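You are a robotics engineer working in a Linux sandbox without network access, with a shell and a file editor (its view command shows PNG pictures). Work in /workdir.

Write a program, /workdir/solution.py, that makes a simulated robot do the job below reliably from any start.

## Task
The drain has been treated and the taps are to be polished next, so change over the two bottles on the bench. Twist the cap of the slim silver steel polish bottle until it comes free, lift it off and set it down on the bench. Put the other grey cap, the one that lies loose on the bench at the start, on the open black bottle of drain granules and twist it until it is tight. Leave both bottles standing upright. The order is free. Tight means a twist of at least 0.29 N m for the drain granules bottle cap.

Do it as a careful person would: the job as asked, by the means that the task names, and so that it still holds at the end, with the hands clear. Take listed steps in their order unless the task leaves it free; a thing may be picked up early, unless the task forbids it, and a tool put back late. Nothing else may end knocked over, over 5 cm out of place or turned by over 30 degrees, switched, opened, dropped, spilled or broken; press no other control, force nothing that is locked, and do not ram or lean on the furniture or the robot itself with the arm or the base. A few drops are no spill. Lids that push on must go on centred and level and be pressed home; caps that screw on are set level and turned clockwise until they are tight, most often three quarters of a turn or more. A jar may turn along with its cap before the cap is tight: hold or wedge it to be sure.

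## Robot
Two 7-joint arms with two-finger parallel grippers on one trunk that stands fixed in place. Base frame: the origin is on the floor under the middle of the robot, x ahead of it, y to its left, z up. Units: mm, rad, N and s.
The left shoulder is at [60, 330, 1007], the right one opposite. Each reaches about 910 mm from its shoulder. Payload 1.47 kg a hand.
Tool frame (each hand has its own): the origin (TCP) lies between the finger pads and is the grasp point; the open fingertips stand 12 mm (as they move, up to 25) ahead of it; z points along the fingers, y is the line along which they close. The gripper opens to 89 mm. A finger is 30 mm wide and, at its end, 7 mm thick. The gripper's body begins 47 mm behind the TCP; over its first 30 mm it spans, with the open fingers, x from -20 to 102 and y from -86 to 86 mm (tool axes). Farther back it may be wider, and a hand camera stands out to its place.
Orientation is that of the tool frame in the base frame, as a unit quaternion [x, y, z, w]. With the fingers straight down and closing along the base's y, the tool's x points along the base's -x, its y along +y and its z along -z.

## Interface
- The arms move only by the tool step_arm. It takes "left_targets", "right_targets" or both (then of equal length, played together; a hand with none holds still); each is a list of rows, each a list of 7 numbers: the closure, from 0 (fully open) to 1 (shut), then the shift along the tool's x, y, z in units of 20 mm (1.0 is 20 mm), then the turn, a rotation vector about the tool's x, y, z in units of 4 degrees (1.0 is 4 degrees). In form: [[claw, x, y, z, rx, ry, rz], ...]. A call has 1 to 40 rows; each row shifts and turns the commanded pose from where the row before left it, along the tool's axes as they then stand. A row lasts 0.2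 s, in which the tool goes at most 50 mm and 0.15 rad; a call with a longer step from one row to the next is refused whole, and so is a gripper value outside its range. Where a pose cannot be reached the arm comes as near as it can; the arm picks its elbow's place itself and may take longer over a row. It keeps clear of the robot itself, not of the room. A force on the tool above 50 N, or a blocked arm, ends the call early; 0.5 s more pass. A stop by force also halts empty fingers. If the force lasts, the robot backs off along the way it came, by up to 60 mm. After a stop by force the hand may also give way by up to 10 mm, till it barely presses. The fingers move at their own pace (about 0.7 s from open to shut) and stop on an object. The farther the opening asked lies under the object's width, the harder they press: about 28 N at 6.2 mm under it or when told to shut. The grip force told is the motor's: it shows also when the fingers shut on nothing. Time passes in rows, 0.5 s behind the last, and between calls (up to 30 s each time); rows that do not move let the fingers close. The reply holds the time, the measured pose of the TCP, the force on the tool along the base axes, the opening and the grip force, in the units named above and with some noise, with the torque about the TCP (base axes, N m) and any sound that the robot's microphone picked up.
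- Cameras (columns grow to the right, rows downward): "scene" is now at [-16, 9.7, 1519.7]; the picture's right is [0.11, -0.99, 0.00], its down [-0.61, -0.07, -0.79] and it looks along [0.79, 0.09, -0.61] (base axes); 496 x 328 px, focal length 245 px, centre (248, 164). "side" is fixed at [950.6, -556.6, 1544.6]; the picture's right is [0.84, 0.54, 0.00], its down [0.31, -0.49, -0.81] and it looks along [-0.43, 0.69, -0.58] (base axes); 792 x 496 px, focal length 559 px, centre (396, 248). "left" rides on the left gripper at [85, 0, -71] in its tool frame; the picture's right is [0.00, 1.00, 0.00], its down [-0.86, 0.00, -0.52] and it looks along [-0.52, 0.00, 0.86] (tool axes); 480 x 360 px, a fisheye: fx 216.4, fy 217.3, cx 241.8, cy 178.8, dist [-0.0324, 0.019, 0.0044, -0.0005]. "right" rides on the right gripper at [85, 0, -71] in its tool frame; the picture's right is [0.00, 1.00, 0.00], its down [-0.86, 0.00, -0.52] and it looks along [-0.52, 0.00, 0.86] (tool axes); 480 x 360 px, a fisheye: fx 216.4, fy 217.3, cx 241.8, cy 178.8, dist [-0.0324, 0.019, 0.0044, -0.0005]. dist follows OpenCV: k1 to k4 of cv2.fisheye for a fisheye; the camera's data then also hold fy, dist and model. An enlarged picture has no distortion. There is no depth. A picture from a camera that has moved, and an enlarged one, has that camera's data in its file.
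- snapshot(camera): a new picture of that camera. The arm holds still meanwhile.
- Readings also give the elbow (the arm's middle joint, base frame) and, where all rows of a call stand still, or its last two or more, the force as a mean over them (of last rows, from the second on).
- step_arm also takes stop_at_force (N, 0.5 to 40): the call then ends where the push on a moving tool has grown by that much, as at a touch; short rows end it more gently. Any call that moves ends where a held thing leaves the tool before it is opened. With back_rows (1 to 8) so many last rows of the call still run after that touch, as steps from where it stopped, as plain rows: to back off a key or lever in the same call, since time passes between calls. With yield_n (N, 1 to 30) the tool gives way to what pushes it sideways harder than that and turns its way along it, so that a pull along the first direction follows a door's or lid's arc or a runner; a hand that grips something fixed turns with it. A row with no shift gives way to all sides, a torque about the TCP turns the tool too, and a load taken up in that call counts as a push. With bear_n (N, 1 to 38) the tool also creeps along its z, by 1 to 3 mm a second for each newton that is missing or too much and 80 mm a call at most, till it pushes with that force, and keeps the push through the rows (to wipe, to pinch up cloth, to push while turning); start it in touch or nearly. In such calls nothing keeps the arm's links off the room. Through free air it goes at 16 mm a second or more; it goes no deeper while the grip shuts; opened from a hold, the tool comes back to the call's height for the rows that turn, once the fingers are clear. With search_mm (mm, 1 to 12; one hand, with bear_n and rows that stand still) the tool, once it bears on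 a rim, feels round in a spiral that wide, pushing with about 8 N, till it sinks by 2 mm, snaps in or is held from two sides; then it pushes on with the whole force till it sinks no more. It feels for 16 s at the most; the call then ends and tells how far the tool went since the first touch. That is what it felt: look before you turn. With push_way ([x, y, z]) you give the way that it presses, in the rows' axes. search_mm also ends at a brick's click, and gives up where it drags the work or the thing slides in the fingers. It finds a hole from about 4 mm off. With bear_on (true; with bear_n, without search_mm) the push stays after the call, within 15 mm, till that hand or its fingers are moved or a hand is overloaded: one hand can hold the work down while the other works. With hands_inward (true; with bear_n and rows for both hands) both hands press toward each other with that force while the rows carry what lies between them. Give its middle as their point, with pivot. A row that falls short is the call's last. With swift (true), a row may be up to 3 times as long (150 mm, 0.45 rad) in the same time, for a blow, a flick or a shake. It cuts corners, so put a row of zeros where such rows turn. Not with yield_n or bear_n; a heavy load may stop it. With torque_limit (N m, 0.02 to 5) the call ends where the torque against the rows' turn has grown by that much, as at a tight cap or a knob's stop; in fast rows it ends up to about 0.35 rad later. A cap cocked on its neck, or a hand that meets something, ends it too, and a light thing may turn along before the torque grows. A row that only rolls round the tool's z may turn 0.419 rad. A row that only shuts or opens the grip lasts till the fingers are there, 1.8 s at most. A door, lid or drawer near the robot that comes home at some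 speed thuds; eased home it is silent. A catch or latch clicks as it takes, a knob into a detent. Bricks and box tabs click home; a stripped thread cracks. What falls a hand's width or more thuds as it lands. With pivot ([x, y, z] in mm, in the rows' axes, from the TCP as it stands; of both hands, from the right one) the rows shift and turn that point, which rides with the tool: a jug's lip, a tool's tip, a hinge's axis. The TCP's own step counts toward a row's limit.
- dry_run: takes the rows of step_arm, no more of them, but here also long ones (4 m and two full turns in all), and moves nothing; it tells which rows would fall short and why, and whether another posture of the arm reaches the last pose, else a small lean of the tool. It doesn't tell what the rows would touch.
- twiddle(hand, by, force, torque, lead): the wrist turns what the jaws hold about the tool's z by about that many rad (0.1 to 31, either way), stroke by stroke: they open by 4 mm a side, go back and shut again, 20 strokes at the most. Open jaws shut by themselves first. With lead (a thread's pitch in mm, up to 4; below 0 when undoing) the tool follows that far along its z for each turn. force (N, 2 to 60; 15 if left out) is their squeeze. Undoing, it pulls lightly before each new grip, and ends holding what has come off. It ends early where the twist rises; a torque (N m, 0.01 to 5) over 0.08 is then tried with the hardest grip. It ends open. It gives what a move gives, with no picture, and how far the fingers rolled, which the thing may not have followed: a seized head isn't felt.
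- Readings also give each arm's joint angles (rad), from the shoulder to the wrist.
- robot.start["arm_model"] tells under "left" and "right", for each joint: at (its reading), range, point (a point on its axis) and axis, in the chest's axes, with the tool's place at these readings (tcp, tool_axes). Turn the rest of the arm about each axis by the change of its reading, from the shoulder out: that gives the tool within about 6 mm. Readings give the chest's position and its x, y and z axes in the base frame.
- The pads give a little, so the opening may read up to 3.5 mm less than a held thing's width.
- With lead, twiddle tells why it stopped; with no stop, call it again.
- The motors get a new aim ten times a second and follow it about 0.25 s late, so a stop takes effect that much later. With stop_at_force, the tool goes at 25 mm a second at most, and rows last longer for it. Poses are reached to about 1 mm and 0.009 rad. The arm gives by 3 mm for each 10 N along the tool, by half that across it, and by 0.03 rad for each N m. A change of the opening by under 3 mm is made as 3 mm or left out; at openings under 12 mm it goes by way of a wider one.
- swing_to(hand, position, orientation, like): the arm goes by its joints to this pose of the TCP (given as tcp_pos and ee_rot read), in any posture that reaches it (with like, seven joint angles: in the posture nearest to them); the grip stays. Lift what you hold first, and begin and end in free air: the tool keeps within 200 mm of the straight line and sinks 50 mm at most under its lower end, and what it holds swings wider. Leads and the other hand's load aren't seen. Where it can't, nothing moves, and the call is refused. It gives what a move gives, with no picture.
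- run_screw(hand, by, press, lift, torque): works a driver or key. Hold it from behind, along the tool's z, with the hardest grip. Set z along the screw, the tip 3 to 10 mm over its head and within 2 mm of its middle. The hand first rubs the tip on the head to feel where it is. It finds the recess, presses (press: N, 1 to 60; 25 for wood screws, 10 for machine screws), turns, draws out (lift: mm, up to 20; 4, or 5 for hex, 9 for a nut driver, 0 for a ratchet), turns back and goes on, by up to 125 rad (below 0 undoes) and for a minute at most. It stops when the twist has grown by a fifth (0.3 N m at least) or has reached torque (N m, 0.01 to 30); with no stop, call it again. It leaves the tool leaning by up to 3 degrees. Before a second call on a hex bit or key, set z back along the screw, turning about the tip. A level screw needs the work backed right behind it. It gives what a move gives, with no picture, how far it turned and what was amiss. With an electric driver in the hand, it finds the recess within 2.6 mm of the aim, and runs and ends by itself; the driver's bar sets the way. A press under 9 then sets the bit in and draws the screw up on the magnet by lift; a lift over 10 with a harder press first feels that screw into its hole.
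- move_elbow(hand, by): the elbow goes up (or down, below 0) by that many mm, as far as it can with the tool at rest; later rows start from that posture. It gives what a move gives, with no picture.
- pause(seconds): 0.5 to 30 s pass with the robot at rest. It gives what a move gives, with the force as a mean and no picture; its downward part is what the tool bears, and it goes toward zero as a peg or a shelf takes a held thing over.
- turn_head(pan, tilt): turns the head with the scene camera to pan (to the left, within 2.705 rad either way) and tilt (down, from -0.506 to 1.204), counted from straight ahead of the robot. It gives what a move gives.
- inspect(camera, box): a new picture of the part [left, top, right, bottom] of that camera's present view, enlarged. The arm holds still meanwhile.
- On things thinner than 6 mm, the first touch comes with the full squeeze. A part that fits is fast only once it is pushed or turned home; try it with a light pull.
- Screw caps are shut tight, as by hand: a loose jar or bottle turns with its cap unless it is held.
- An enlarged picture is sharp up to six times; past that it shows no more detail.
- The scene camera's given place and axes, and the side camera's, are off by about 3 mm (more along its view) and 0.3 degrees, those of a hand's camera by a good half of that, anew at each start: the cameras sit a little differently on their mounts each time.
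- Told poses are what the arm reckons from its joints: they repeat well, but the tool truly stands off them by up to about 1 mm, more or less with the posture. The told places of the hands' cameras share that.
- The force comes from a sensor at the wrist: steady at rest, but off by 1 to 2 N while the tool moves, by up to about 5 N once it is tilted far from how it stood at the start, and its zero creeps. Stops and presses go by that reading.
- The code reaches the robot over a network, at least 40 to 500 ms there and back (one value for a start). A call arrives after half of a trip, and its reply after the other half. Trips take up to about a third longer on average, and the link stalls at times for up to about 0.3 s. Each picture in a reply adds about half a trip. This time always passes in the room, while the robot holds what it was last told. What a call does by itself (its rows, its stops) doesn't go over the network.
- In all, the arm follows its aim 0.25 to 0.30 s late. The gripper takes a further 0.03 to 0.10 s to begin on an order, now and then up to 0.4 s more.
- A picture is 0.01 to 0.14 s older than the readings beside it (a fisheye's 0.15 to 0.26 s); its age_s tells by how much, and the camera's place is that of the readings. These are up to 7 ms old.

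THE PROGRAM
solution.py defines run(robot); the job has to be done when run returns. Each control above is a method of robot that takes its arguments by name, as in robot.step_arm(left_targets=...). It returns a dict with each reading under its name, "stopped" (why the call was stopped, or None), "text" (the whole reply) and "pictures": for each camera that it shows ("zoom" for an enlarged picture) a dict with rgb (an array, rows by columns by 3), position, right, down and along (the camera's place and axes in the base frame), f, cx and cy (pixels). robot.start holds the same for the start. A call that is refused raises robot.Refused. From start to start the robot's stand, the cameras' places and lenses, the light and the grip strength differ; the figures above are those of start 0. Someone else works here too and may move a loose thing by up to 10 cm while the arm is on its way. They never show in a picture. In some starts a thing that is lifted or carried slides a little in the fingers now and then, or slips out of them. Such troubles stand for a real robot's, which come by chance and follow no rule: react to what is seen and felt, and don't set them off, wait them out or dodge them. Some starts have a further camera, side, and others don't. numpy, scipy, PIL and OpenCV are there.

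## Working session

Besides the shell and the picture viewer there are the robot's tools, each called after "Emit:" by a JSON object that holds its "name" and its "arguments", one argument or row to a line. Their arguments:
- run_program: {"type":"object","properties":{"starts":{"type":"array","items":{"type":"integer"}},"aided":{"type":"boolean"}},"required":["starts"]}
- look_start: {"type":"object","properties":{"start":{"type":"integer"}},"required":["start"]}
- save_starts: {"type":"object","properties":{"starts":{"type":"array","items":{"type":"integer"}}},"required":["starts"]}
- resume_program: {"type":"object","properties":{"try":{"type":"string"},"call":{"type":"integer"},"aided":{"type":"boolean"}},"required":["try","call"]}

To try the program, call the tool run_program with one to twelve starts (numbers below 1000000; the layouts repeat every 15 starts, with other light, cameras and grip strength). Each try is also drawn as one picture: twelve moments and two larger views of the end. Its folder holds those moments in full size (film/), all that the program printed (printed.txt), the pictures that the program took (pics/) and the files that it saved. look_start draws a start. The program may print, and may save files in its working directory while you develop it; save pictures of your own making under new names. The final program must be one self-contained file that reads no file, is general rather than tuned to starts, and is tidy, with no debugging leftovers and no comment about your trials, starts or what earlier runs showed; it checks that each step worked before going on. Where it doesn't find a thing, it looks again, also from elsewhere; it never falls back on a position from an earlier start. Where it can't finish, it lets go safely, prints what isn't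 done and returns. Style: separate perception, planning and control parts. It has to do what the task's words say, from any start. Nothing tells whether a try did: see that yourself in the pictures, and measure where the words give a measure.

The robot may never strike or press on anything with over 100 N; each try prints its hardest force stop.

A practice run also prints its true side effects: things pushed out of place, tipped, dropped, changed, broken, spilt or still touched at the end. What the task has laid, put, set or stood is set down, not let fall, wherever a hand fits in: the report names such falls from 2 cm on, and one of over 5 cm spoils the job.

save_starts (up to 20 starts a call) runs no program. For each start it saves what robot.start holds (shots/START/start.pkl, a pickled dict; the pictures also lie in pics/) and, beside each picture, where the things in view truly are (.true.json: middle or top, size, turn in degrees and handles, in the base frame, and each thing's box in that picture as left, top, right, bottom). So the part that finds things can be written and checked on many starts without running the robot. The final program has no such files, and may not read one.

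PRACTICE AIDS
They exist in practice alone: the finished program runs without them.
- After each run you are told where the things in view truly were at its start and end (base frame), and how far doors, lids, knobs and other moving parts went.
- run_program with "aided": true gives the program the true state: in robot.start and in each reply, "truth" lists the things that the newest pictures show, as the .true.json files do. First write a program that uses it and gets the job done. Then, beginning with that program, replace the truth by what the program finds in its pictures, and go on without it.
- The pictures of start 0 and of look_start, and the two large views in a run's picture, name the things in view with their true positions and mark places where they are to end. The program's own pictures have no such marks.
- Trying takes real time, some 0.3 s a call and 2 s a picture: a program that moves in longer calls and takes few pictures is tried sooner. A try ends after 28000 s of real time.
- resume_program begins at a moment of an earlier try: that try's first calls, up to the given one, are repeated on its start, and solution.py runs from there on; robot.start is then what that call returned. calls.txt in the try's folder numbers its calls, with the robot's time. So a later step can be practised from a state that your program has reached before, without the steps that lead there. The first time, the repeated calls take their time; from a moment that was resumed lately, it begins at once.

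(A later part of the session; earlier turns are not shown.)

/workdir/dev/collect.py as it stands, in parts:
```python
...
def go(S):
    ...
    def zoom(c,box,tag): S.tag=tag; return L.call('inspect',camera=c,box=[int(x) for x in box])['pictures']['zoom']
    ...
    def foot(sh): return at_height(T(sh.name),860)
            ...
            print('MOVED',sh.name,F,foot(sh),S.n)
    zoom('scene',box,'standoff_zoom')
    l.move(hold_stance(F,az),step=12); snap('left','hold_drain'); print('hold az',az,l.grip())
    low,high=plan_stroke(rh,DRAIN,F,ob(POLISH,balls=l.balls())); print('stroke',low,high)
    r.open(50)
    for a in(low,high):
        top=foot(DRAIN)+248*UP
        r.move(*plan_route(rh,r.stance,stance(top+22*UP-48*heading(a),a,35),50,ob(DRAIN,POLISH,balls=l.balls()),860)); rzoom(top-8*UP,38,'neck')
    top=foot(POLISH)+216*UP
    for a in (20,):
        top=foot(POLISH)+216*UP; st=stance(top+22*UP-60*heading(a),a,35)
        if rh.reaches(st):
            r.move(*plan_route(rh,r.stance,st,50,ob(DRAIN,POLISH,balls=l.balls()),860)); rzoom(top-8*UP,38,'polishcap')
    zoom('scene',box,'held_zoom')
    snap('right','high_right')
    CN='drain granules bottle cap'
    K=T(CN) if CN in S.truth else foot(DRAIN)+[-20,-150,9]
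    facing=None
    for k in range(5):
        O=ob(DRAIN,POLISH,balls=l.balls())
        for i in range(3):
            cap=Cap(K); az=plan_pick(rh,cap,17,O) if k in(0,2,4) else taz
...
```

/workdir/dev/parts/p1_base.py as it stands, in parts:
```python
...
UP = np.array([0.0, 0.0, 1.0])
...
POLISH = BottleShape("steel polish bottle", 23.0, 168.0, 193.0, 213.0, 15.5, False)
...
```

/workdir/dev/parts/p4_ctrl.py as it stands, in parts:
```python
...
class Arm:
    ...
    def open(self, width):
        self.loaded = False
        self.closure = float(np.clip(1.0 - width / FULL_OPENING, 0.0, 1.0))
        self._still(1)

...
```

View /workdir/runs/014_start2/film.png

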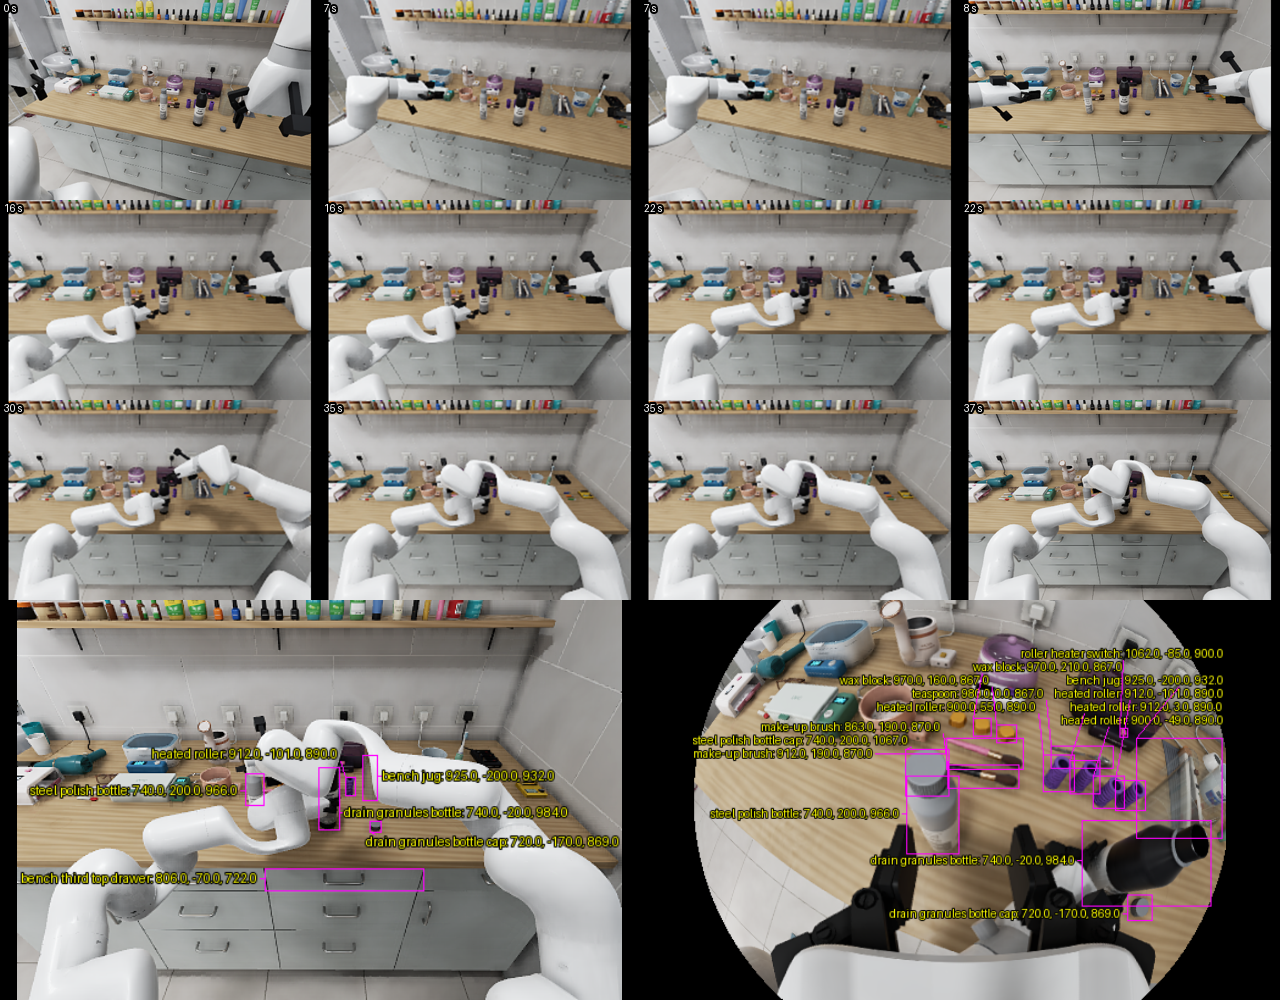

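```bash
cd /workdir && python - <<'E'
s=open('dev/collect.py').read()
a=s.index("    top=foot(POLISH)+216*UP\n    for a in (20,)"); b=s.index("    zoom('scene',box,'held_zoom')")
s=s[:a]+s[b:]
open('dev/collect.py','w').write(s)
E
cat dev/parts/p1_base.py dev/parts/p3_plan.py dev/parts/p4_ctrl.py dev/spy.py dev/collect.py > solution.py
```

```text
(no output)
```

Emit:
{"name": "run_program", "arguments": {
  "starts": [2],
  "aided": true
}}

```text
start 2: the program ran to its end; ended at 164 s after 91 calls; force stops 0; side effects: drain granules is still touched; picture: runs/015_start2/film.png
truly, at the start (base frame, mm): steel polish bottle middle [740.0, 200.0, 966.0], turned -90.0 degrees; drain granules bottle middle [740.0, -20.0, 984.0], turned -90.0 degrees
truly, at the end (base frame, mm): steel polish bottle middle [740.0, 200.0, 966.0], turned -90.0 degrees; drain granules bottle middle [740.0, -21.0, 984.0], turned -90.0 degrees; drain granules bottle cap middle [692.0, -297.0, 869.0], turned -16.0 degrees; heated roller middle [900.0, -49.0, 890.0], turned -90.0 degrees; heated roller middle [912.0, 3.0, 890.0], turned -90.0 degrees; heated roller middle [900.0, 55.0, 890.0], turned -90.0 degrees; heated roller middle [912.0, -101.0, 890.0], turned -90.0 degrees; steel polish bottle cap middle [740.0, 200.0, 1067.0], turned -90.0 degrees; make-up brush middle [863.0, 190.0, 870.0], turned -86.0 degrees; bench jug middle [925.0, -200.0, 932.0], turned 0.0 degrees; bench third top drawer middle [806.0, -70.0, 722.0], slid to 0.0 (shut 0.0, open 400.0); teaspoon middle [980.0, 0.0, 867.0], turned -86.0 degrees; make-up brush middle [912.0, 190.0, 870.0], turned -95.0 degrees; wax block middle [970.0, 160.0, 867.0], turned -50.0 degrees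; roller heater switch middle [1062.0, -85.0, 900.0], slid to 0.0 (shut 0.0, open 18.0); wax block middle [970.0, 210.0, 867.0], turned -70.0 degrees
truly, parts that move: brush washer switch slides from 0 (shut) to 18 (open) mm: 0 at the start, 0 to 0 on the way, 0 at the end; brush washer pad turns from 0 (shut) to 360 (open) degrees: 0 at the start, 0 to 0 on the way, 0 at the end; bench second top drawer slides from 0 (shut) to 400 (open) mm: 0 at the start, 0 to 0 on the way, 0 at the end; ultraviolet steriliser box start button slides from 0 (shut) to 3 (open) mm: -0 at the start, -0 to -0 on the way, -0 at the end; bench third top drawer slides from 0 (shut) to 400 (open) mm: 0 at the start, 0 to 0 on the way, 0 at the end; roller heater switch slides from 0 (shut) to 18 (open) mm: 0 at the start, 0 to 0 on the way, 0 at the end; straightener arm turns from 0 (shut) to 9 (open) degrees: 9 at the start, 9 to 9 on the way, 9 at the end; electric toothbrush power button slides from 0 (shut) to 3 (open) mm: -0 at the start, -0 to -0 on the way, -0 at the end
[ 0.1 -0.8 -0.1  2.5  0.1  0.6 -0.3] [-2.7  0.9  2.6  2.5  0.7  0.7  1.9] [-119.  -360.9 1243. ] [-104.1  437.  1231. ]
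hold az -40.0 56.8
stroke -2.0 54.0
0 [720.0, -170.0, 869.0] tilt 0 az 13.62699485989154
   w 33.2 touch True [ 690.  -300.   878.5   86.7  120. ] cap [ 691. -304.  880.] 85 [-0.3  1.   1.1  1.1 -1.3  1.8 -0.9]
MOVED cap [ 690. -300.  877.] [ 710. -307.  877.] 36
1 [710.0, -307.0, 877.0] tilt 90 az 86.72631099390627
   w 34.0 touch True [ 690.  -300.   879.5   86.7  120. ] cap [ 691. -297.  871.] 174 [-0.3  1.   1.1  1.1 -1.3  1.8 -0.9]
2 [691.0, -297.0, 871.0] tilt 174 az 2.7263109939062655
   w 33.7 touch True [ 690.  -300.   878.2   86.7  120. ] cap [ 690. -301.  878.] 95 [-0.2  1.   0.9  1.2 -1.1  1.7 -0.9]
MOVED cap [ 690. -300.  877.] [ 685. -299.  877.] 73
3 [685.0, -299.0, 877.0] tilt 90 az 86.72631099390627
   w 33.2 touch True [ 690.  -300.   878.2   86.7  120. ] cap [ 690. -294.  873.] 5 [-0.2  0.9  0.8  1.2 -1.1  1.6 -0.9]
4 [692.0, -297.0, 869.0] tilt 0 az 2.7263109939062655
```

```bash
cd /workdir && cat > dev/logm.py <<'E'
import sys,pickle,cv2,numpy as np
# logm.py out cols height run tagsubstr...
out,cols,h=sys.argv[1],int(sys.argv[2]),int(sys.argv[3]); runs=sys.argv[4].split(','); tags=sys.argv[5:]
ims=[]
for r in runs:
  for e in pickle.load(open(f'runs/{r}/log.pkl','rb')):
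    if tags and not any(t in e['tag'] for t in tags): continue
    i=cv2.imdecode(e['pic']['rgb'],1)[:,:,::-1].copy(); i=cv2.resize(i,(round(i.shape[1]*h/i.shape[0]),h),interpolation=cv2.INTER_AREA)
    cv2.putText(i,f"{r[9:]} {e['n']} {e['tag']}",(3,14),0,0.45,(0,255,255),1); ims.append(i)
rows=[np.hstack(ims[k:k+cols]) for k in range(0,len(ims),cols)]
W=max(r.shape[1] for r in rows)
cv2.imwrite(out,np.vstack([np.pad(r,((0,0),(0,W-r.shape[1]),(0,0))) for r in rows]))
E
python dev/logm.py pics/m.png 6 250 015_start2 cap_zoom between gripped neck; python dev/logm.py pics/m2.png 3 360 015_start2 ready standoff tipped_zoom
```

```text
(no output)
```

View /workdir/pics/m.png

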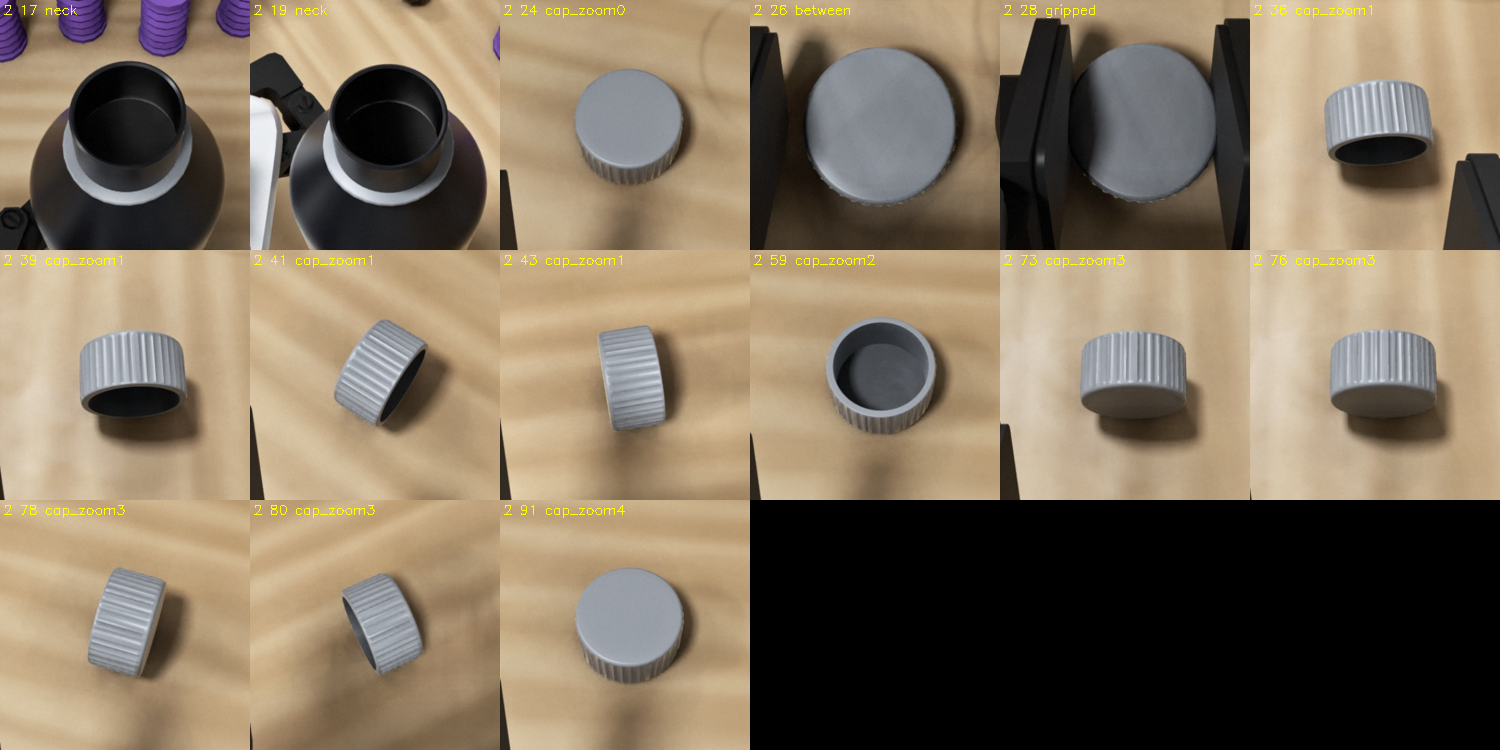

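View /workdir/pics/m2.png

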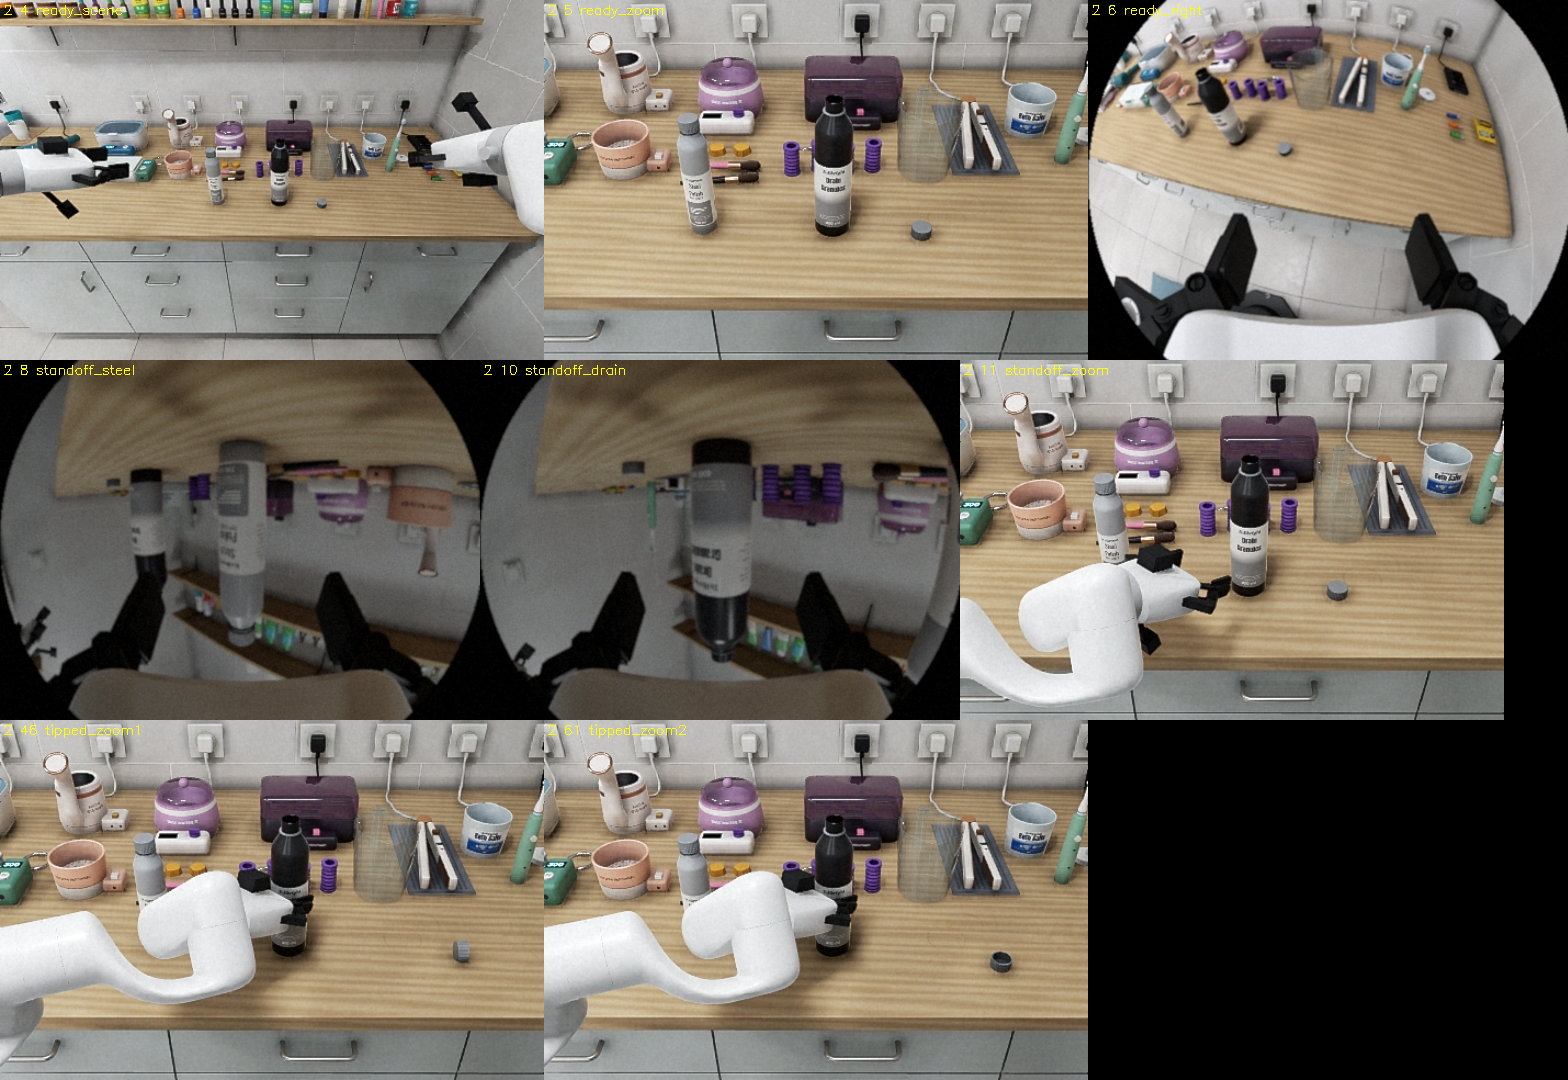

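Emit:
{"name": "run_program", "arguments": {
  "starts": [3,4,5,6,7,8,9,10],
  "aided": true
}}

```text
start 3: the program ran to its end; ended at 161 s after 96 calls; force stops 0; side effects: drain granules is still touched; picture: runs/016_start3/film.png
truly, at the start (base frame, mm): steel polish bottle middle [790.0, 200.0, 966.0], turned -90.0 degrees; drain granules bottle middle [790.0, -20.0, 984.0], turned -90.0 degrees
truly, at the end (base frame, mm): steel polish bottle middle [790.0, 200.0, 966.0], turned -90.0 degrees; drain granules bottle middle [790.0, -20.0, 984.0], turned -90.0 degrees; drain granules bottle cap middle [717.0, -292.0, 869.0], turned -41.0 degrees; heated roller middle [950.0, -49.0, 890.0], turned -90.0 degrees; heated roller middle [962.0, 3.0, 890.0], turned -90.0 degrees; heated roller middle [950.0, 55.0, 890.0], turned -90.0 degrees; heated roller middle [962.0, -101.0, 890.0], turned -90.0 degrees; steel polish bottle cap middle [790.0, 200.0, 1067.0], turned -90.0 degrees; make-up brush middle [913.0, 190.0, 870.0], turned -86.0 degrees; bench third top drawer middle [856.0, -70.0, 722.0], slid to 0.0 (shut 0.0, open 400.0); bench jug middle [975.0, -200.0, 932.0], turned 0.0 degrees; teaspoon middle [1030.0, 0.0, 867.0], turned -86.0 degrees; make-up brush middle [962.0, 190.0, 870.0], turned -95.0 degrees; wax block middle [1020.0, 160.0, 867.0], turned -50.0 degrees; wax block middle [1020.0, 210.0, 867.0], turned -70.0 degrees; roller heater switch middle [1112.0, -85.0, 900.0], slid to 0.0 (shut 0.0, open 18.0)
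truly, parts that move: brush washer switch slides from 0 (shut) to 18 (open) mm: 0 at the start, 0 to 0 on the way, 0 at the end; brush washer pad turns from 0 (shut) to 360 (open) degrees: 0 at the start, 0 to 0 on the way, 0 at the end; bench second top drawer slides from 0 (shut) to 400 (open) mm: 0 at the start, 0 to 0 on the way, 0 at the end; ultraviolet steriliser box start button slides from 0 (shut) to 3 (open) mm: -0 at the start, -0 to -0 on the way, -0 at the end; bench third top drawer slides from 0 (shut) to 400 (open) mm: 0 at the start, 0 to 0 on the way, 0 at the end; roller heater switch slides from 0 (shut) to 18 (open) mm: 0 at the start, 0 to 0 on the way, 0 at the end; straightener arm turns from 0 (shut) to 9 (open) degrees: 9 at the start, 9 to 9 on the way, 9 at the end; electric toothbrush power button slides from 0 (shut) to 3 (open) mm: -0 at the start, -0 to -0 on the way, -0 at the end
[ 0.1 -0.8 -0.1  2.5  0.1  0.6 -0.3] [-2.7  0.9  2.6  2.5  0.7  0.6  1.9] [-119.  -360.2 1243. ] [-104.9  436.  1230.9]
hold az -40.0 56.7
stroke -6.0 50.0
0 [770.0, -170.0, 869.0] tilt 0 az 12.699584489597367
   w 33.3 touch True [ 715.  -300.   879.1   86.6  120. ] cap [ 715. -299.  878.] 85 [-0.2  1.1  1.   0.9 -1.3  1.8 -0.9]
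MOVED cap [ 715. -300.  877.] [ 721. -299.  877.] 36
1 [721.0, -299.0, 877.0] tilt 90 az 86.62240146054108
   w 33.3 touch True [ 715.  -300.   879.    86.6  120. ] cap [ 716. -293.  873.] 175 [-0.2  1.1  1.   0.9 -1.3  1.8 -1. ]
MOVED cap [ 715. -300.  869.] [ 716. -293.  873.] 58
2 [716.0, -293.0, 873.0] tilt 175 az 3.228201386981834
   w 33.6 touch True [ 715.  -300.   878.7   86.6  120. ] cap [ 715. -304.  879.] 95 [-0.1  1.   0.8  0.9 -1.1  1.7 -1. ]
MOVED cap [ 715. -300.  877.] [ 705. -301.  877.] 75
3 [705.0, -301.0, 877.0] tilt 90 az 86.62240146054108
   w 33.3 touch True [ 715.  -300.   878.9   86.6  120. ] cap [ 716. -292.  873.] 2 [-0.1  1.   0.8  0.9 -1.1  1.7 -1. ]
MOVED cap [ 715. -300.  869.] [ 717. -292.  869.] 93
4 [717.0, -292.0, 869.0] tilt 0 az 3.310223189328918

start 4: the program ran to its end; ended at 178 s after 97 calls; force stops 0; side effects: drain granules is still touched; picture: runs/016_start4/film.png
truly, at the start (base frame, mm): steel polish bottle middle [690.0, 200.0, 966.0], turned -90.0 degrees; drain granules bottle middle [690.0, -20.0, 984.0], turned -90.0 degrees
truly, at the end (base frame, mm): steel polish bottle middle [690.0, 200.0, 966.0], turned -90.0 degrees; drain granules bottle middle [693.0, -18.0, 984.0], turned -87.0 degrees; drain granules bottle cap middle [643.0, -294.0, 869.0], turned -64.0 degrees; heated roller middle [850.0, -49.0, 890.0], turned -90.0 degrees; heated roller middle [862.0, 3.0, 890.0], turned -90.0 degrees; heated roller middle [850.0, 55.0, 890.0], turned -90.0 degrees; heated roller middle [862.0, -101.0, 890.0], turned -90.0 degrees; steel polish bottle cap middle [690.0, 200.0, 1067.0], turned -90.0 degrees; make-up brush middle [813.0, 190.0, 870.0], turned -86.0 degrees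; bench jug middle [875.0, -200.0, 932.0], turned 0.0 degrees; bench third top drawer middle [756.0, -70.0, 722.0], slid to 0.0 (shut 0.0, open 400.0); teaspoon middle [930.0, 0.0, 867.0], turned -86.0 degrees; make-up brush middle [862.0, 190.0, 870.0], turned -95.0 degrees; wax block middle [920.0, 160.0, 867.0], turned -50.0 degrees; roller heater switch middle [1012.0, -85.0, 900.0], slid to 0.0 (shut 0.0, open 18.0); wax block middle [920.0, 210.0, 867.0], turned -70.0 degrees
truly, parts that move: brush washer switch slides from 0 (shut) to 18 (open) mm: 0 at the start, 0 to 0 on the way, 0 at the end; brush washer pad turns from 0 (shut) to 360 (open) degrees: 0 at the start, 0 to 0 on the way, 0 at the end; bench second top drawer slides from 0 (shut) to 400 (open) mm: 0 at the start, 0 to 0 on the way, 0 at the end; ultraviolet steriliser box start button slides from 0 (shut) to 3 (open) mm: -0 at the start, -0 to -0 on the way, -0 at the end; bench third top drawer slides from 0 (shut) to 400 (open) mm: 0 at the start, 0 to 0 on the way, 0 at the end; roller heater switch slides from 0 (shut) to 18 (open) mm: 0 at the start, 0 to 0 on the way, 0 at the end; wax warmer dial turns from 0 (shut) to 180 (open) degrees: 0 at the start, 0 to 0 on the way, 0 at the end; straightener arm turns from 0 (shut) to 9 (open) degrees: 9 at the start, 9 to 9 on the way, 9 at the end
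[ 0.1 -0.8 -0.1  2.5  0.1  0.6 -0.3] [-2.7  0.9  2.6  2.5  0.7  0.7  1.9] [-119.1 -360.  1242.9] [-104.1  435.9 1232.1]
hold az -40.0 56.1
stroke -2.0 54.0
0 [670.0, -170.0, 869.0] tilt 0 az 14.697319279511909
   w 33.3 touch True [ 643.  -300.   879.9   86.9  120. ] cap [ 645. -303.  880.] 86 [-2.1 -1.1  1.9  1.5  0.5  1.3 -1.7]
MOVED cap [ 643. -300.  877.] [ 648. -305.  877.] 36
1 [648.0, -305.0, 877.0] tilt 90 az 86.94572666025196
   w 33.7 touch True [ 643.  -300.   880.5   86.9  120. ] cap [ 645. -296.  870.] 175 [-2.  -1.2  1.7  1.5  0.7  1.3 -1.8]
MOVED cap [ 643. -300.  869.] [ 645. -296.  869.] 58
2 [645.0, -296.0, 869.0] tilt 180 az 3.3262692223227344
   w 33.3 touch True [ 643.  -300.   879.8   86.9  120. ] cap [ 642. -301.  877.] 95 [-2.  -1.4  1.5  1.5  0.9  1.5 -1.8]
MOVED cap [ 643. -300.  877.] [ 635. -298.  877.] 76
3 [635.0, -298.0, 877.0] tilt 90 az 86.94572666025196
   w 33.3 touch True [ 643.  -300.   879.3   86.9  120. ] cap [ 643. -293.  872.] 5 [-2.  -1.4  1.6  1.5  0.9  1.4 -1.8]
MOVED cap [ 643. -300.  869.] [ 643. -294.  869.] 94
4 [643.0, -294.0, 869.0] tilt 0 az 3.533503279110696

start 5: the program ran to its end; ended at 166 s after 93 calls; force stops 0; side effects: drain granules is still touched; picture: runs/016_start5/film.png
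truly, at the start (base frame, mm): steel polish bottle middle [740.0, 200.0, 966.0], turned -90.0 degrees; drain granules bottle middle [740.0, -20.0, 984.0], turned -90.0 degrees
truly, at the end (base frame, mm): steel polish bottle middle [740.0, 200.0, 966.0], turned -90.0 degrees; drain granules bottle middle [743.0, -19.0, 984.0], turned -88.0 degrees; drain granules bottle cap middle [693.0, -296.0, 869.0], turned -92.0 degrees; heated roller middle [900.0, -49.0, 890.0], turned -90.0 degrees; heated roller middle [912.0, 3.0, 890.0], turned -90.0 degrees; heated roller middle [900.0, 55.0, 890.0], turned -90.0 degrees; heated roller middle [912.0, -101.0, 890.0], turned -90.0 degrees; steel polish bottle cap middle [740.0, 200.0, 1067.0], turned -90.0 degrees; make-up brush middle [863.0, 190.0, 870.0], turned -86.0 degrees; bench third top drawer middle [806.0, -70.0, 722.0], slid to 0.0 (shut 0.0, open 400.0); bench jug middle [925.0, -200.0, 932.0], turned 0.0 degrees; teaspoon middle [980.0, 0.0, 867.0], turned -86.0 degrees; make-up brush middle [912.0, 190.0, 870.0], turned -95.0 degrees; wax block middle [970.0, 160.0, 867.0], turned -50.0 degrees; wax block middle [970.0, 210.0, 867.0], turned -70.0 degrees; roller heater switch middle [1062.0, -85.0, 900.0], slid to 0.0 (shut 0.0, open 18.0)
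truly, parts that move: brush washer switch slides from 0 (shut) to 18 (open) mm: 0 at the start, 0 to 0 on the way, 0 at the end; brush washer pad turns from 0 (shut) to 360 (open) degrees: 0 at the start, 0 to 0 on the way, 0 at the end; bench second top drawer slides from 0 (shut) to 400 (open) mm: 0 at the start, 0 to 0 on the way, 0 at the end; ultraviolet steriliser box start button slides from 0 (shut) to 3 (open) mm: -0 at the start, -0 to -0 on the way, -0 at the end; bench third top drawer slides from 0 (shut) to 400 (open) mm: 0 at the start, 0 to 0 on the way, 0 at the end; roller heater switch slides from 0 (shut) to 18 (open) mm: 0 at the start, 0 to 0 on the way, 0 at the end; straightener arm turns from 0 (shut) to 9 (open) degrees: 9 at the start, 9 to 9 on the way, 9 at the end; electric toothbrush power button slides from 0 (shut) to 3 (open) mm: -0 at the start, -0 to -0 on the way, -0 at the end
[ 0.1 -0.8 -0.1  2.5  0.1  0.6 -0.3] [-2.7  0.9  2.6  2.5  0.7  0.6  1.9] [-118.9 -359.  1243. ] [-104.2  439.9 1229.9]
hold az -40.0 56.4
stroke -2.0 54.0
0 [720.0, -170.0, 869.0] tilt 0 az 13.62699485989154
   w 33.1 touch True [ 691.  -300.   878.    86.7  120. ] cap [ 693. -302.  880.] 85 [-0.3  1.   1.1  1.1 -1.3  1.8 -0.9]
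MOVED cap [ 691. -300.  877.] [ 695. -303.  877.] 36
1 [695.0, -303.0, 877.0] tilt 90 az 86.72199687754419
   w 33.6 touch True [ 692.  -300.   877.9   86.7  120. ] cap [ 694. -294.  873.] 175 [-0.3  1.   1.1  1.1 -1.3  1.7 -0.9]
MOVED cap [ 692. -300.  869.] [ 693. -294.  869.] 58
2 [693.0, -294.0, 869.0] tilt 180 az 3.2550213883957686
   w 32.9 touch True [ 692.  -300.   878.    86.7  120. ] cap [ 694. -302.  880.] 95 [-0.2  1.   0.9  1.1 -1.1  1.7 -0.9]
3 [694.0, -298.0, 877.0] tilt 90 az 86.71769638270774
   w 33.1 touch True [ 692.  -300.   878.1   86.7  120. ] cap [ 693. -294.  872.] 5 [-0.2  0.9  0.9  1.2 -1.1  1.6 -0.9]
MOVED cap [ 692. -300.  869.] [ 693. -296.  869.] 90
4 [693.0, -296.0, 869.0] tilt 0 az 3.0745439792039924

start 6: the program ran to its end; ended at 171 s after 87 calls; force stops 0; side effects: drain granules is still touched; picture: runs/016_start6/film.png
truly, at the start (base frame, mm): steel polish bottle middle [790.0, 200.0, 966.0], turned -90.0 degrees; drain granules bottle middle [790.0, -20.0, 984.0], turned -90.0 degrees
truly, at the end (base frame, mm): steel polish bottle middle [790.0, 200.0, 966.0], turned -90.0 degrees; drain granules bottle middle [790.0, -22.0, 984.0], turned -90.0 degrees; drain granules bottle cap middle [715.0, -297.0, 869.0], turned -94.0 degrees; heated roller middle [950.0, -49.0, 890.0], turned -90.0 degrees; heated roller middle [962.0, 3.0, 890.0], turned -90.0 degrees; heated roller middle [950.0, 55.0, 890.0], turned -90.0 degrees; heated roller middle [962.0, -101.0, 890.0], turned -90.0 degrees; steel polish bottle cap middle [790.0, 200.0, 1067.0], turned -90.0 degrees; make-up brush middle [913.0, 190.0, 870.0], turned -86.0 degrees; bench jug middle [975.0, -200.0, 932.0], turned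 0.0 degrees; bench third top drawer middle [856.0, -70.0, 722.0], slid to 0.0 (shut 0.0, open 400.0); teaspoon middle [1030.0, 0.0, 867.0], turned -86.0 degrees; make-up brush middle [962.0, 190.0, 870.0], turned -95.0 degrees; wax block middle [1020.0, 160.0, 867.0], turned -50.0 degrees; roller heater switch middle [1112.0, -85.0, 900.0], slid to 0.0 (shut 0.0, open 18.0); wax block middle [1020.0, 210.0, 867.0], turned -70.0 degrees
truly, parts that move: brush washer switch slides from 0 (shut) to 18 (open) mm: 0 at the start, 0 to 0 on the way, 0 at the end; brush washer pad turns from 0 (shut) to 360 (open) degrees: 0 at the start, 0 to 0 on the way, 0 at the end; bench second top drawer slides from 0 (shut) to 400 (open) mm: 0 at the start, 0 to 0 on the way, 0 at the end; ultraviolet steriliser box start button slides from 0 (shut) to 3 (open) mm: -0 at the start, -0 to -0 on the way, -0 at the end; bench third top drawer slides from 0 (shut) to 400 (open) mm: 0 at the start, 0 to 0 on the way, 0 at the end; roller heater switch slides from 0 (shut) to 18 (open) mm: 0 at the start, 0 to 0 on the way, 0 at the end; wax warmer dial turns from 0 (shut) to 180 (open) degrees: 0 at the start, 0 to 0 on the way, 0 at the end; straightener arm turns from 0 (shut) to 9 (open) degrees: 9 at the start, 9 to 9 on the way, 9 at the end
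[ 0.1 -0.8 -0.1  2.5  0.1  0.6 -0.3] [-2.7  0.9  2.6  2.5  0.7  0.7  1.9] [-118.7 -359.  1243.1] [-103.9  436.  1232.1]
hold az -40.0 57.0
stroke -6.0 50.0
0 [770.0, -170.0, 869.0] tilt 0 az 12.699584489597367
   w 33.3 touch True [ 715.  -300.   878.2   86.6  120. ] cap [ 714. -300.  879.] 85 [-0.2  1.1  1.   0.9 -1.3  1.8 -0.9]
1 [715.0, -300.0, 877.0] tilt 90 az 86.62240146054108
   w 33.3 touch True [ 715.  -300.   878.3   86.6  120. ] cap [ 716. -295.  872.] 175 [-0.2  1.1  1.   0.9 -1.2  1.7 -1. ]
MOVED cap [ 715. -300.  869.] [ 716. -295.  872.] 55
2 [716.0, -295.0, 872.0] tilt 175 az 3.054043758803479
   w 32.9 touch True [ 715.  -300.   878.4   86.6  120. ] cap [ 715. -303.  879.] 95 [-0.1  1.   0.8  0.9 -1.1  1.7 -1. ]
3 [715.0, -300.0, 877.0] tilt 90 az 86.62240146054108
   w 33.3 touch True [ 715.  -300.   878.4   86.6  120. ] cap [ 715. -296.  871.] 5 [-0.1  1.   0.8  0.9 -1.1  1.7 -1. ]
4 [715.0, -297.0, 869.0] tilt 0 az 2.6224014605410915

start 7: the program ran to its end; ended at 153 s after 87 calls; force stops 0; side effects: drain granules/cap tipped; drain granules is still touched; picture: runs/016_start7/film.png
truly, at the start (base frame, mm): steel polish bottle middle [690.0, 200.0, 966.0], turned -90.0 degrees; drain granules bottle middle [690.0, -20.0, 984.0], turned -90.0 degrees
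truly, at the end (base frame, mm): steel polish bottle middle [690.0, 200.0, 966.0], turned -90.0 degrees; drain granules bottle middle [690.0, -21.0, 984.0], turned -90.0 degrees; drain granules bottle cap middle [648.0, -338.0, 869.0], turned 46.0 degrees; heated roller middle [850.0, -49.0, 890.0], turned -90.0 degrees; heated roller middle [862.0, 3.0, 890.0], turned -90.0 degrees; heated roller middle [850.0, 55.0, 890.0], turned -90.0 degrees; heated roller middle [862.0, -101.0, 890.0], turned -90.0 degrees; steel polish bottle cap middle [690.0, 200.0, 1067.0], turned -90.0 degrees; bench jug middle [875.0, -200.0, 932.0], turned 0.0 degrees; make-up brush middle [813.0, 190.0, 870.0], turned -86.0 degrees; bench third top drawer middle [756.0, -70.0, 722.0], slid to 0.0 (shut 0.0, open 400.0); teaspoon middle [930.0, 0.0, 867.0], turned -86.0 degrees; make-up brush middle [862.0, 190.0, 870.0], turned -95.0 degrees; electric toothbrush middle [890.0, -480.0, 935.0], turned -90.0 degrees; wax block middle [920.0, 160.0, 867.0], turned -50.0 degrees; straightener arm middle [963.0, -304.0, 878.0], turned to 9.0 degrees (shut 0.0, open 9.0)
truly, parts that move: brush washer switch slides from 0 (shut) to 18 (open) mm: 0 at the start, 0 to 0 on the way, 0 at the end; brush washer pad turns from 0 (shut) to 360 (open) degrees: 0 at the start, 0 to 0 on the way, 0 at the end; bench second top drawer slides from 0 (shut) to 400 (open) mm: 0 at the start, 0 to 0 on the way, 0 at the end; ultraviolet steriliser box start button slides from 0 (shut) to 3 (open) mm: -0 at the start, -0 to -0 on the way, -0 at the end; bench third top drawer slides from 0 (shut) to 400 (open) mm: 0 at the start, 0 to 0 on the way, 0 at the end; roller heater switch slides from 0 (shut)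 to 18 (open) mm: 0 at the start, 0 to 0 on the way, 0 at the end; straightener arm turns from 0 (shut) to 9 (open) degrees: 9 at the start, 9 to 9 on the way, 9 at the end; electric toothbrush power button slides from 0 (shut) to 3 (open) mm: -0 at the start, -0 to -0 on the way, -0 at the end
[ 0.1 -0.8 -0.1  2.5  0.1  0.6 -0.3] [-2.7  0.9  2.6  2.5  0.7  0.7  1.9] [-119.  -358.1 1243. ] [-104.1  435.9 1232. ]
hold az -40.0 56.9
stroke -2.0 54.0
0 [670.0, -170.0, 869.0] tilt 0 az 14.697319279511909
   w 33.1 touch True [ 640.  -300.   878.4   87.   120. ] cap [ 640. -302.  879.] 85 [-2.  -1.1  1.9  1.5  0.5  1.3 -1.7]
MOVED cap [ 640. -300.  877.] [ 649. -302.  877.] 36
1 [649.0, -302.0, 877.0] tilt 90 az 86.96093613416375
   w 32.8 touch True [ 640.  -300.   878.7   87.   120. ] cap [ 641. -294.  872.] 178 [-0.3  0.7  0.8  1.5 -0.9  1.5 -0.8]
MOVED cap [ 640. -300.  869.] [ 641. -294.  872.] 58
2 [641.0, -294.0, 872.0] tilt 178 az 3.5456358248310336
   w 33.1 touch True [ 640.  -300.   878.5   87.   120. ] cap [ 641. -304.  880.] 94 [-0.3  0.8  0.8  1.5 -1.   1.5 -0.8]
MOVED cap [ 640. -300.  877.] [ 629. -299.  877.] 75
3 [629.0, -299.0, 877.0] tilt 90 az 86.96093613416375
   [86 step_arm: stopped in row 8 (right hand): the held thing left the tool; the commanded pose is now the]
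SLIPPED at 86

start 8: the program ran to its end; ended at 177 s after 95 calls; force stops 0; side effects: drain granules is still touched; picture: runs/016_start8/film.png
truly, at the start (base frame, mm): steel polish bottle middle [740.0, 200.0, 966.0], turned -90.0 degrees; drain granules bottle middle [740.0, -20.0, 984.0], turned -90.0 degrees
truly, at the end (base frame, mm): steel polish bottle middle [740.0, 200.0, 966.0], turned -90.0 degrees; drain granules bottle middle [741.0, -20.0, 984.0], turned -89.0 degrees; drain granules bottle cap middle [691.0, -291.0, 869.0], turned -70.0 degrees; heated roller middle [900.0, -49.0, 890.0], turned -90.0 degrees; heated roller middle [912.0, 3.0, 890.0], turned -90.0 degrees; heated roller middle [900.0, 55.0, 890.0], turned -90.0 degrees; heated roller middle [912.0, -101.0, 890.0], turned -90.0 degrees; steel polish bottle cap middle [740.0, 200.0, 1067.0], turned -90.0 degrees; make-up brush middle [863.0, 190.0, 870.0], turned -86.0 degrees; bench jug middle [925.0, -200.0, 932.0], turned 0.0 degrees; bench third top drawer middle [806.0, -70.0, 722.0], slid to 0.0 (shut 0.0, open 400.0); teaspoon middle [980.0, 0.0, 867.0], turned -86.0 degrees; make-up brush middle [912.0, 190.0, 870.0], turned -95.0 degrees; wax block middle [970.0, 160.0, 867.0], turned -50.0 degrees; roller heater switch middle [1062.0, -85.0, 900.0], slid to 0.0 (shut 0.0, open 18.0); wax block middle [970.0, 210.0, 867.0], turned -70.0 degrees
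truly, parts that move: brush washer switch slides from 0 (shut) to 18 (open) mm: 0 at the start, 0 to 0 on the way, 0 at the end; brush washer pad turns from 0 (shut) to 360 (open) degrees: 0 at the start, 0 to 0 on the way, 0 at the end; bench second top drawer slides from 0 (shut) to 400 (open) mm: 0 at the start, 0 to 0 on the way, 0 at the end; ultraviolet steriliser box start button slides from 0 (shut) to 3 (open) mm: -0 at the start, -0 to -0 on the way, -0 at the end; bench third top drawer slides from 0 (shut) to 400 (open) mm: 0 at the start, 0 to 0 on the way, 0 at the end; roller heater switch slides from 0 (shut) to 18 (open) mm: 0 at the start, 0 to 0 on the way, 0 at the end; straightener arm turns from 0 (shut) to 9 (open) degrees: 9 at the start, 9 to 9 on the way, 9 at the end; electric toothbrush power button slides from 0 (shut) to 3 (open) mm: -0 at the start, -0 to -0 on the way, -0 at the end
[ 0.1 -0.8 -0.1  2.5  0.1  0.6 -0.3] [-2.7  0.9  2.6  2.5  0.7  0.7  1.9] [-118.9 -360.1 1243. ] [-104.1  436.1 1231. ]
hold az -40.0 56.5
stroke -2.0 54.0
0 [720.0, -170.0, 869.0] tilt 0 az 13.62699485989154
   w 33.2 touch True [ 691.  -300.   878.8   86.7  120. ] cap [ 690. -301.  878.] 85 [-0.3  1.   1.1  1.1 -1.3  1.8 -0.9]
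MOVED cap [ 691. -300.  877.] [ 698. -301.  877.] 36
1 [698.0, -301.0, 877.0] tilt 90 az 86.72199687754419
   w 32.8 touch True [ 691.  -300.   878.9   86.7  120. ] cap [ 690. -295.  872.] 176 [-0.3  1.   1.   1.1 -1.2  1.7 -0.9]
MOVED cap [ 691. -300.  869.] [ 690. -295.  872.] 58
2 [690.0, -295.0, 872.0] tilt 176 az 3.1798301198642345
   w 33.2 touch True [ 691.  -300.   880.3   86.7  120. ] cap [ 690. -305.  877.] 95 [-0.2  0.9  0.8  1.2 -1.1  1.6 -0.9]
3 [689.0, -303.0, 877.0] tilt 90 az 86.72199687754419
   w 33.2 touch True [ 691.  -300.   879.4   86.7  120. ] cap [ 691. -291.  870.] 5 [-0.2  0.9  0.8  1.1 -1.1  1.6 -0.9]
MOVED cap [ 691. -300.  869.] [ 691. -291.  869.] 92
4 [691.0, -291.0, 869.0] tilt 0 az 3.5367615686019924

start 9: the program ran to its end; ended at 44 s after 30 calls; force stops 0; side effects: drain granules is still touched; picture: runs/016_start9/film.png
truly, at the start (base frame, mm): steel polish bottle middle [690.0, 200.0, 966.0], turned -90.0 degrees; drain granules bottle middle [690.0, -20.0, 984.0], turned -90.0 degrees; steel polish bottle cap middle [690.0, 200.0, 1067.0], turned -90.0 degrees
truly, at the end (base frame, mm): steel polish bottle middle [690.0, 200.0, 966.0], turned -90.0 degrees; drain granules bottle middle [691.0, -20.0, 984.0], turned -89.0 degrees; drain granules bottle cap middle [637.0, -324.0, 869.0], turned -10.0 degrees; heated roller middle [850.0, -49.0, 890.0], turned -90.0 degrees; heated roller middle [862.0, 3.0, 890.0], turned -90.0 degrees; heated roller middle [850.0, 55.0, 890.0], turned -90.0 degrees; heated roller middle [862.0, -101.0, 890.0], turned -90.0 degrees; steel polish bottle cap middle [690.0, 200.0, 1067.0], turned -90.0 degrees; make-up brush middle [813.0, 190.0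, 870.0], turned -86.0 degrees; bench third top drawer middle [756.0, -70.0, 722.0], slid to 0.0 (shut 0.0, open 400.0); teaspoon middle [930.0, 0.0, 867.0], turned -86.0 degrees; make-up brush middle [862.0, 190.0, 870.0], turned -95.0 degrees; wax block middle [920.0, 160.0, 867.0], turned -50.0 degrees; electric toothbrush power button middle [874.0, -480.0, 965.0], slid to -0.0 (shut 0.0, open 3.0); electric toothbrush middle [890.0, -480.0, 935.0], turned -90.0 degrees; straightener arm middle [963.0, -304.0, 878.0], turned to 9.0 degrees (shut 0.0, open 9.0)
truly, parts that move: brush washer switch slides from 0 (shut) to 18 (open) mm: 0 at the start, 0 to 0 on the way, 0 at the end; brush washer pad turns from 0 (shut) to 360 (open) degrees: 0 at the start, 0 to 0 on the way, 0 at the end; bench second top drawer slides from 0 (shut) to 400 (open) mm: 0 at the start, 0 to 0 on the way, 0 at the end; ultraviolet steriliser box start button slides from 0 (shut) to 3 (open) mm: -0 at the start, -0 to -0 on the way, -0 at the end; bench third top drawer slides from 0 (shut) to 400 (open) mm: 0 at the start, 0 to 0 on the way, 0 at the end; roller heater switch slides from 0 (shut) to 18 (open) mm: 0 at the start, 0 to 0 on the way, 0 at the end; wax warmer dial turns from 0 (shut) to 180 (open) degrees: 0 at the start, 0 to 0 on the way, 0 at the end; straightener arm turns from 0 (shut) to 9 (open) degrees: 9 at the start, 9 to 9 on the way, 9 at the end
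[ 0.1 -0.8 -0.1  2.5  0.1  0.6 -0.3] [-2.7  0.9  2.6  2.5  0.7  0.7  1.9] [-119.9 -359.  1243. ] [-104.1  435.8 1232.3]
hold az -40.0 56.4
stroke -2.0 54.0
0 [670.0, -170.0, 869.0] tilt 0 az 14.697319279511909
   [29 step_arm: stopped in row 30 (right hand): the held thing left the tool; the commanded pose is now th]
SLIPPED at 29

start 10: the program ran to its end; ended at 175 s after 93 calls; force stops 0; side effects: drain granules is still touched; picture: runs/016_start10/film.png
truly, at the start (base frame, mm): steel polish bottle middle [740.0, 200.0, 966.0], turned -90.0 degrees; drain granules bottle middle [740.0, -20.0, 984.0], turned -90.0 degrees
truly, at the end (base frame, mm): steel polish bottle middle [740.0, 200.0, 966.0], turned -90.0 degrees; drain granules bottle middle [740.0, -21.0, 984.0], turned -90.0 degrees; drain granules bottle cap middle [692.0, -297.0, 869.0], turned -13.0 degrees; heated roller middle [900.0, -49.0, 890.0], turned -90.0 degrees; heated roller middle [912.0, 3.0, 890.0], turned -90.0 degrees; heated roller middle [900.0, 55.0, 890.0], turned -90.0 degrees; heated roller middle [912.0, -101.0, 890.0], turned -90.0 degrees; steel polish bottle cap middle [740.0, 200.0, 1067.0], turned -90.0 degrees; make-up brush middle [863.0, 190.0, 870.0], turned -86.0 degrees; bench third top drawer middle [806.0, -70.0, 722.0], slid to 0.0 (shut 0.0, open 400.0); bench jug middle [925.0, -200.0, 932.0], turned 0.0 degrees; teaspoon middle [980.0, 0.0, 867.0], turned -86.0 degrees; make-up brush middle [912.0, 190.0, 870.0], turned -95.0 degrees; wax block middle [970.0, 160.0, 867.0], turned -50.0 degrees; roller heater switch middle [1062.0, -85.0, 900.0], slid to 0.0 (shut 0.0, open 18.0); wax block middle [970.0, 210.0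, 867.0], turned -70.0 degrees
truly, parts that move: brush washer switch slides from 0 (shut) to 18 (open) mm: 0 at the start, 0 to 0 on the way, 0 at the end; brush washer pad turns from 0 (shut) to 360 (open) degrees: 0 at the start, 0 to 0 on the way, 0 at the end; bench second top drawer slides from 0 (shut) to 400 (open) mm: 0 at the start, 0 to 0 on the way, 0 at the end; ultraviolet steriliser box start button slides from 0 (shut) to 3 (open) mm: -0 at the start, -0 to -0 on the way, -0 at the end; bench third top drawer slides from 0 (shut) to 400 (open) mm: 0 at the start, 0 to 0 on the way, 0 at the end; roller heater switch slides from 0 (shut) to 18 (open) mm: 0 at the start, 0 to 0 on the way, 0 at the end; straightener arm turns from 0 (shut) to 9 (open) degrees: 9 at the start, 9 to 9 on the way, 9 at the end; electric toothbrush power button slides from 0 (shut) to 3 (open) mm: -0 at the start, -0 to -0 on the way, -0 at the end
[ 0.1 -0.8 -0.1  2.5  0.1  0.6 -0.3] [-2.7  0.9  2.6  2.5  0.7  0.7  1.9] [-118.9 -360.  1243.2] [-103.9  435.  1232. ]
hold az -40.0 56.9
stroke -2.0 54.0
0 [720.0, -170.0, 869.0] tilt 0 az 13.62699485989154
   w 33.1 touch True [ 690.  -300.   878.1   86.7  120. ] cap [ 691. -301.  880.] 85 [-0.3  1.   1.1  1.1 -1.3  1.8 -0.9]
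MOVED cap [ 690. -300.  877.] [ 707. -303.  877.] 36
1 [707.0, -303.0, 877.0] tilt 90 az 86.72631099390627
   w 33.1 touch True [ 690.  -300.   878.3   86.7  120. ] cap [ 692. -295.  871.] 175 [-0.3  1.   1.1  1.1 -1.3  1.7 -0.9]
MOVED cap [ 690. -300.  869.] [ 692. -295.  869.] 58
2 [692.0, -295.0, 869.0] tilt 180 az 3.1697879186677773
   w 33.1 touch True [ 690.  -300.   878.    86.7  120. ] cap [ 691. -303.  880.] 94 [-0.2  1.   0.9  1.2 -1.1  1.7 -0.9]
MOVED cap [ 690. -300.  877.] [ 683. -300.  877.] 75
3 [683.0, -300.0, 877.0] tilt 90 az 86.72631099390627
   w 33.1 touch True [ 690.  -300.   879.1   86.7  120. ] cap [ 692. -295.  870.] 5 [-0.3  1.   1.1  1.1 -1.3  1.8 -0.9]
4 [692.0, -297.0, 869.0] tilt 0 az 2.7263109939062655
```

```bash
cd /workdir && R=016_start3,016_start4,016_start5,016_start6,016_start7,016_start8,016_start9,016_start10; python dev/logm.py pics/m.png 4 270 $R ready_zoom standoff_steel;  python dev/logm.py pics/m2.png 8 190 $R neck cap_zoom0 gripped
```

```text
(no output)
```

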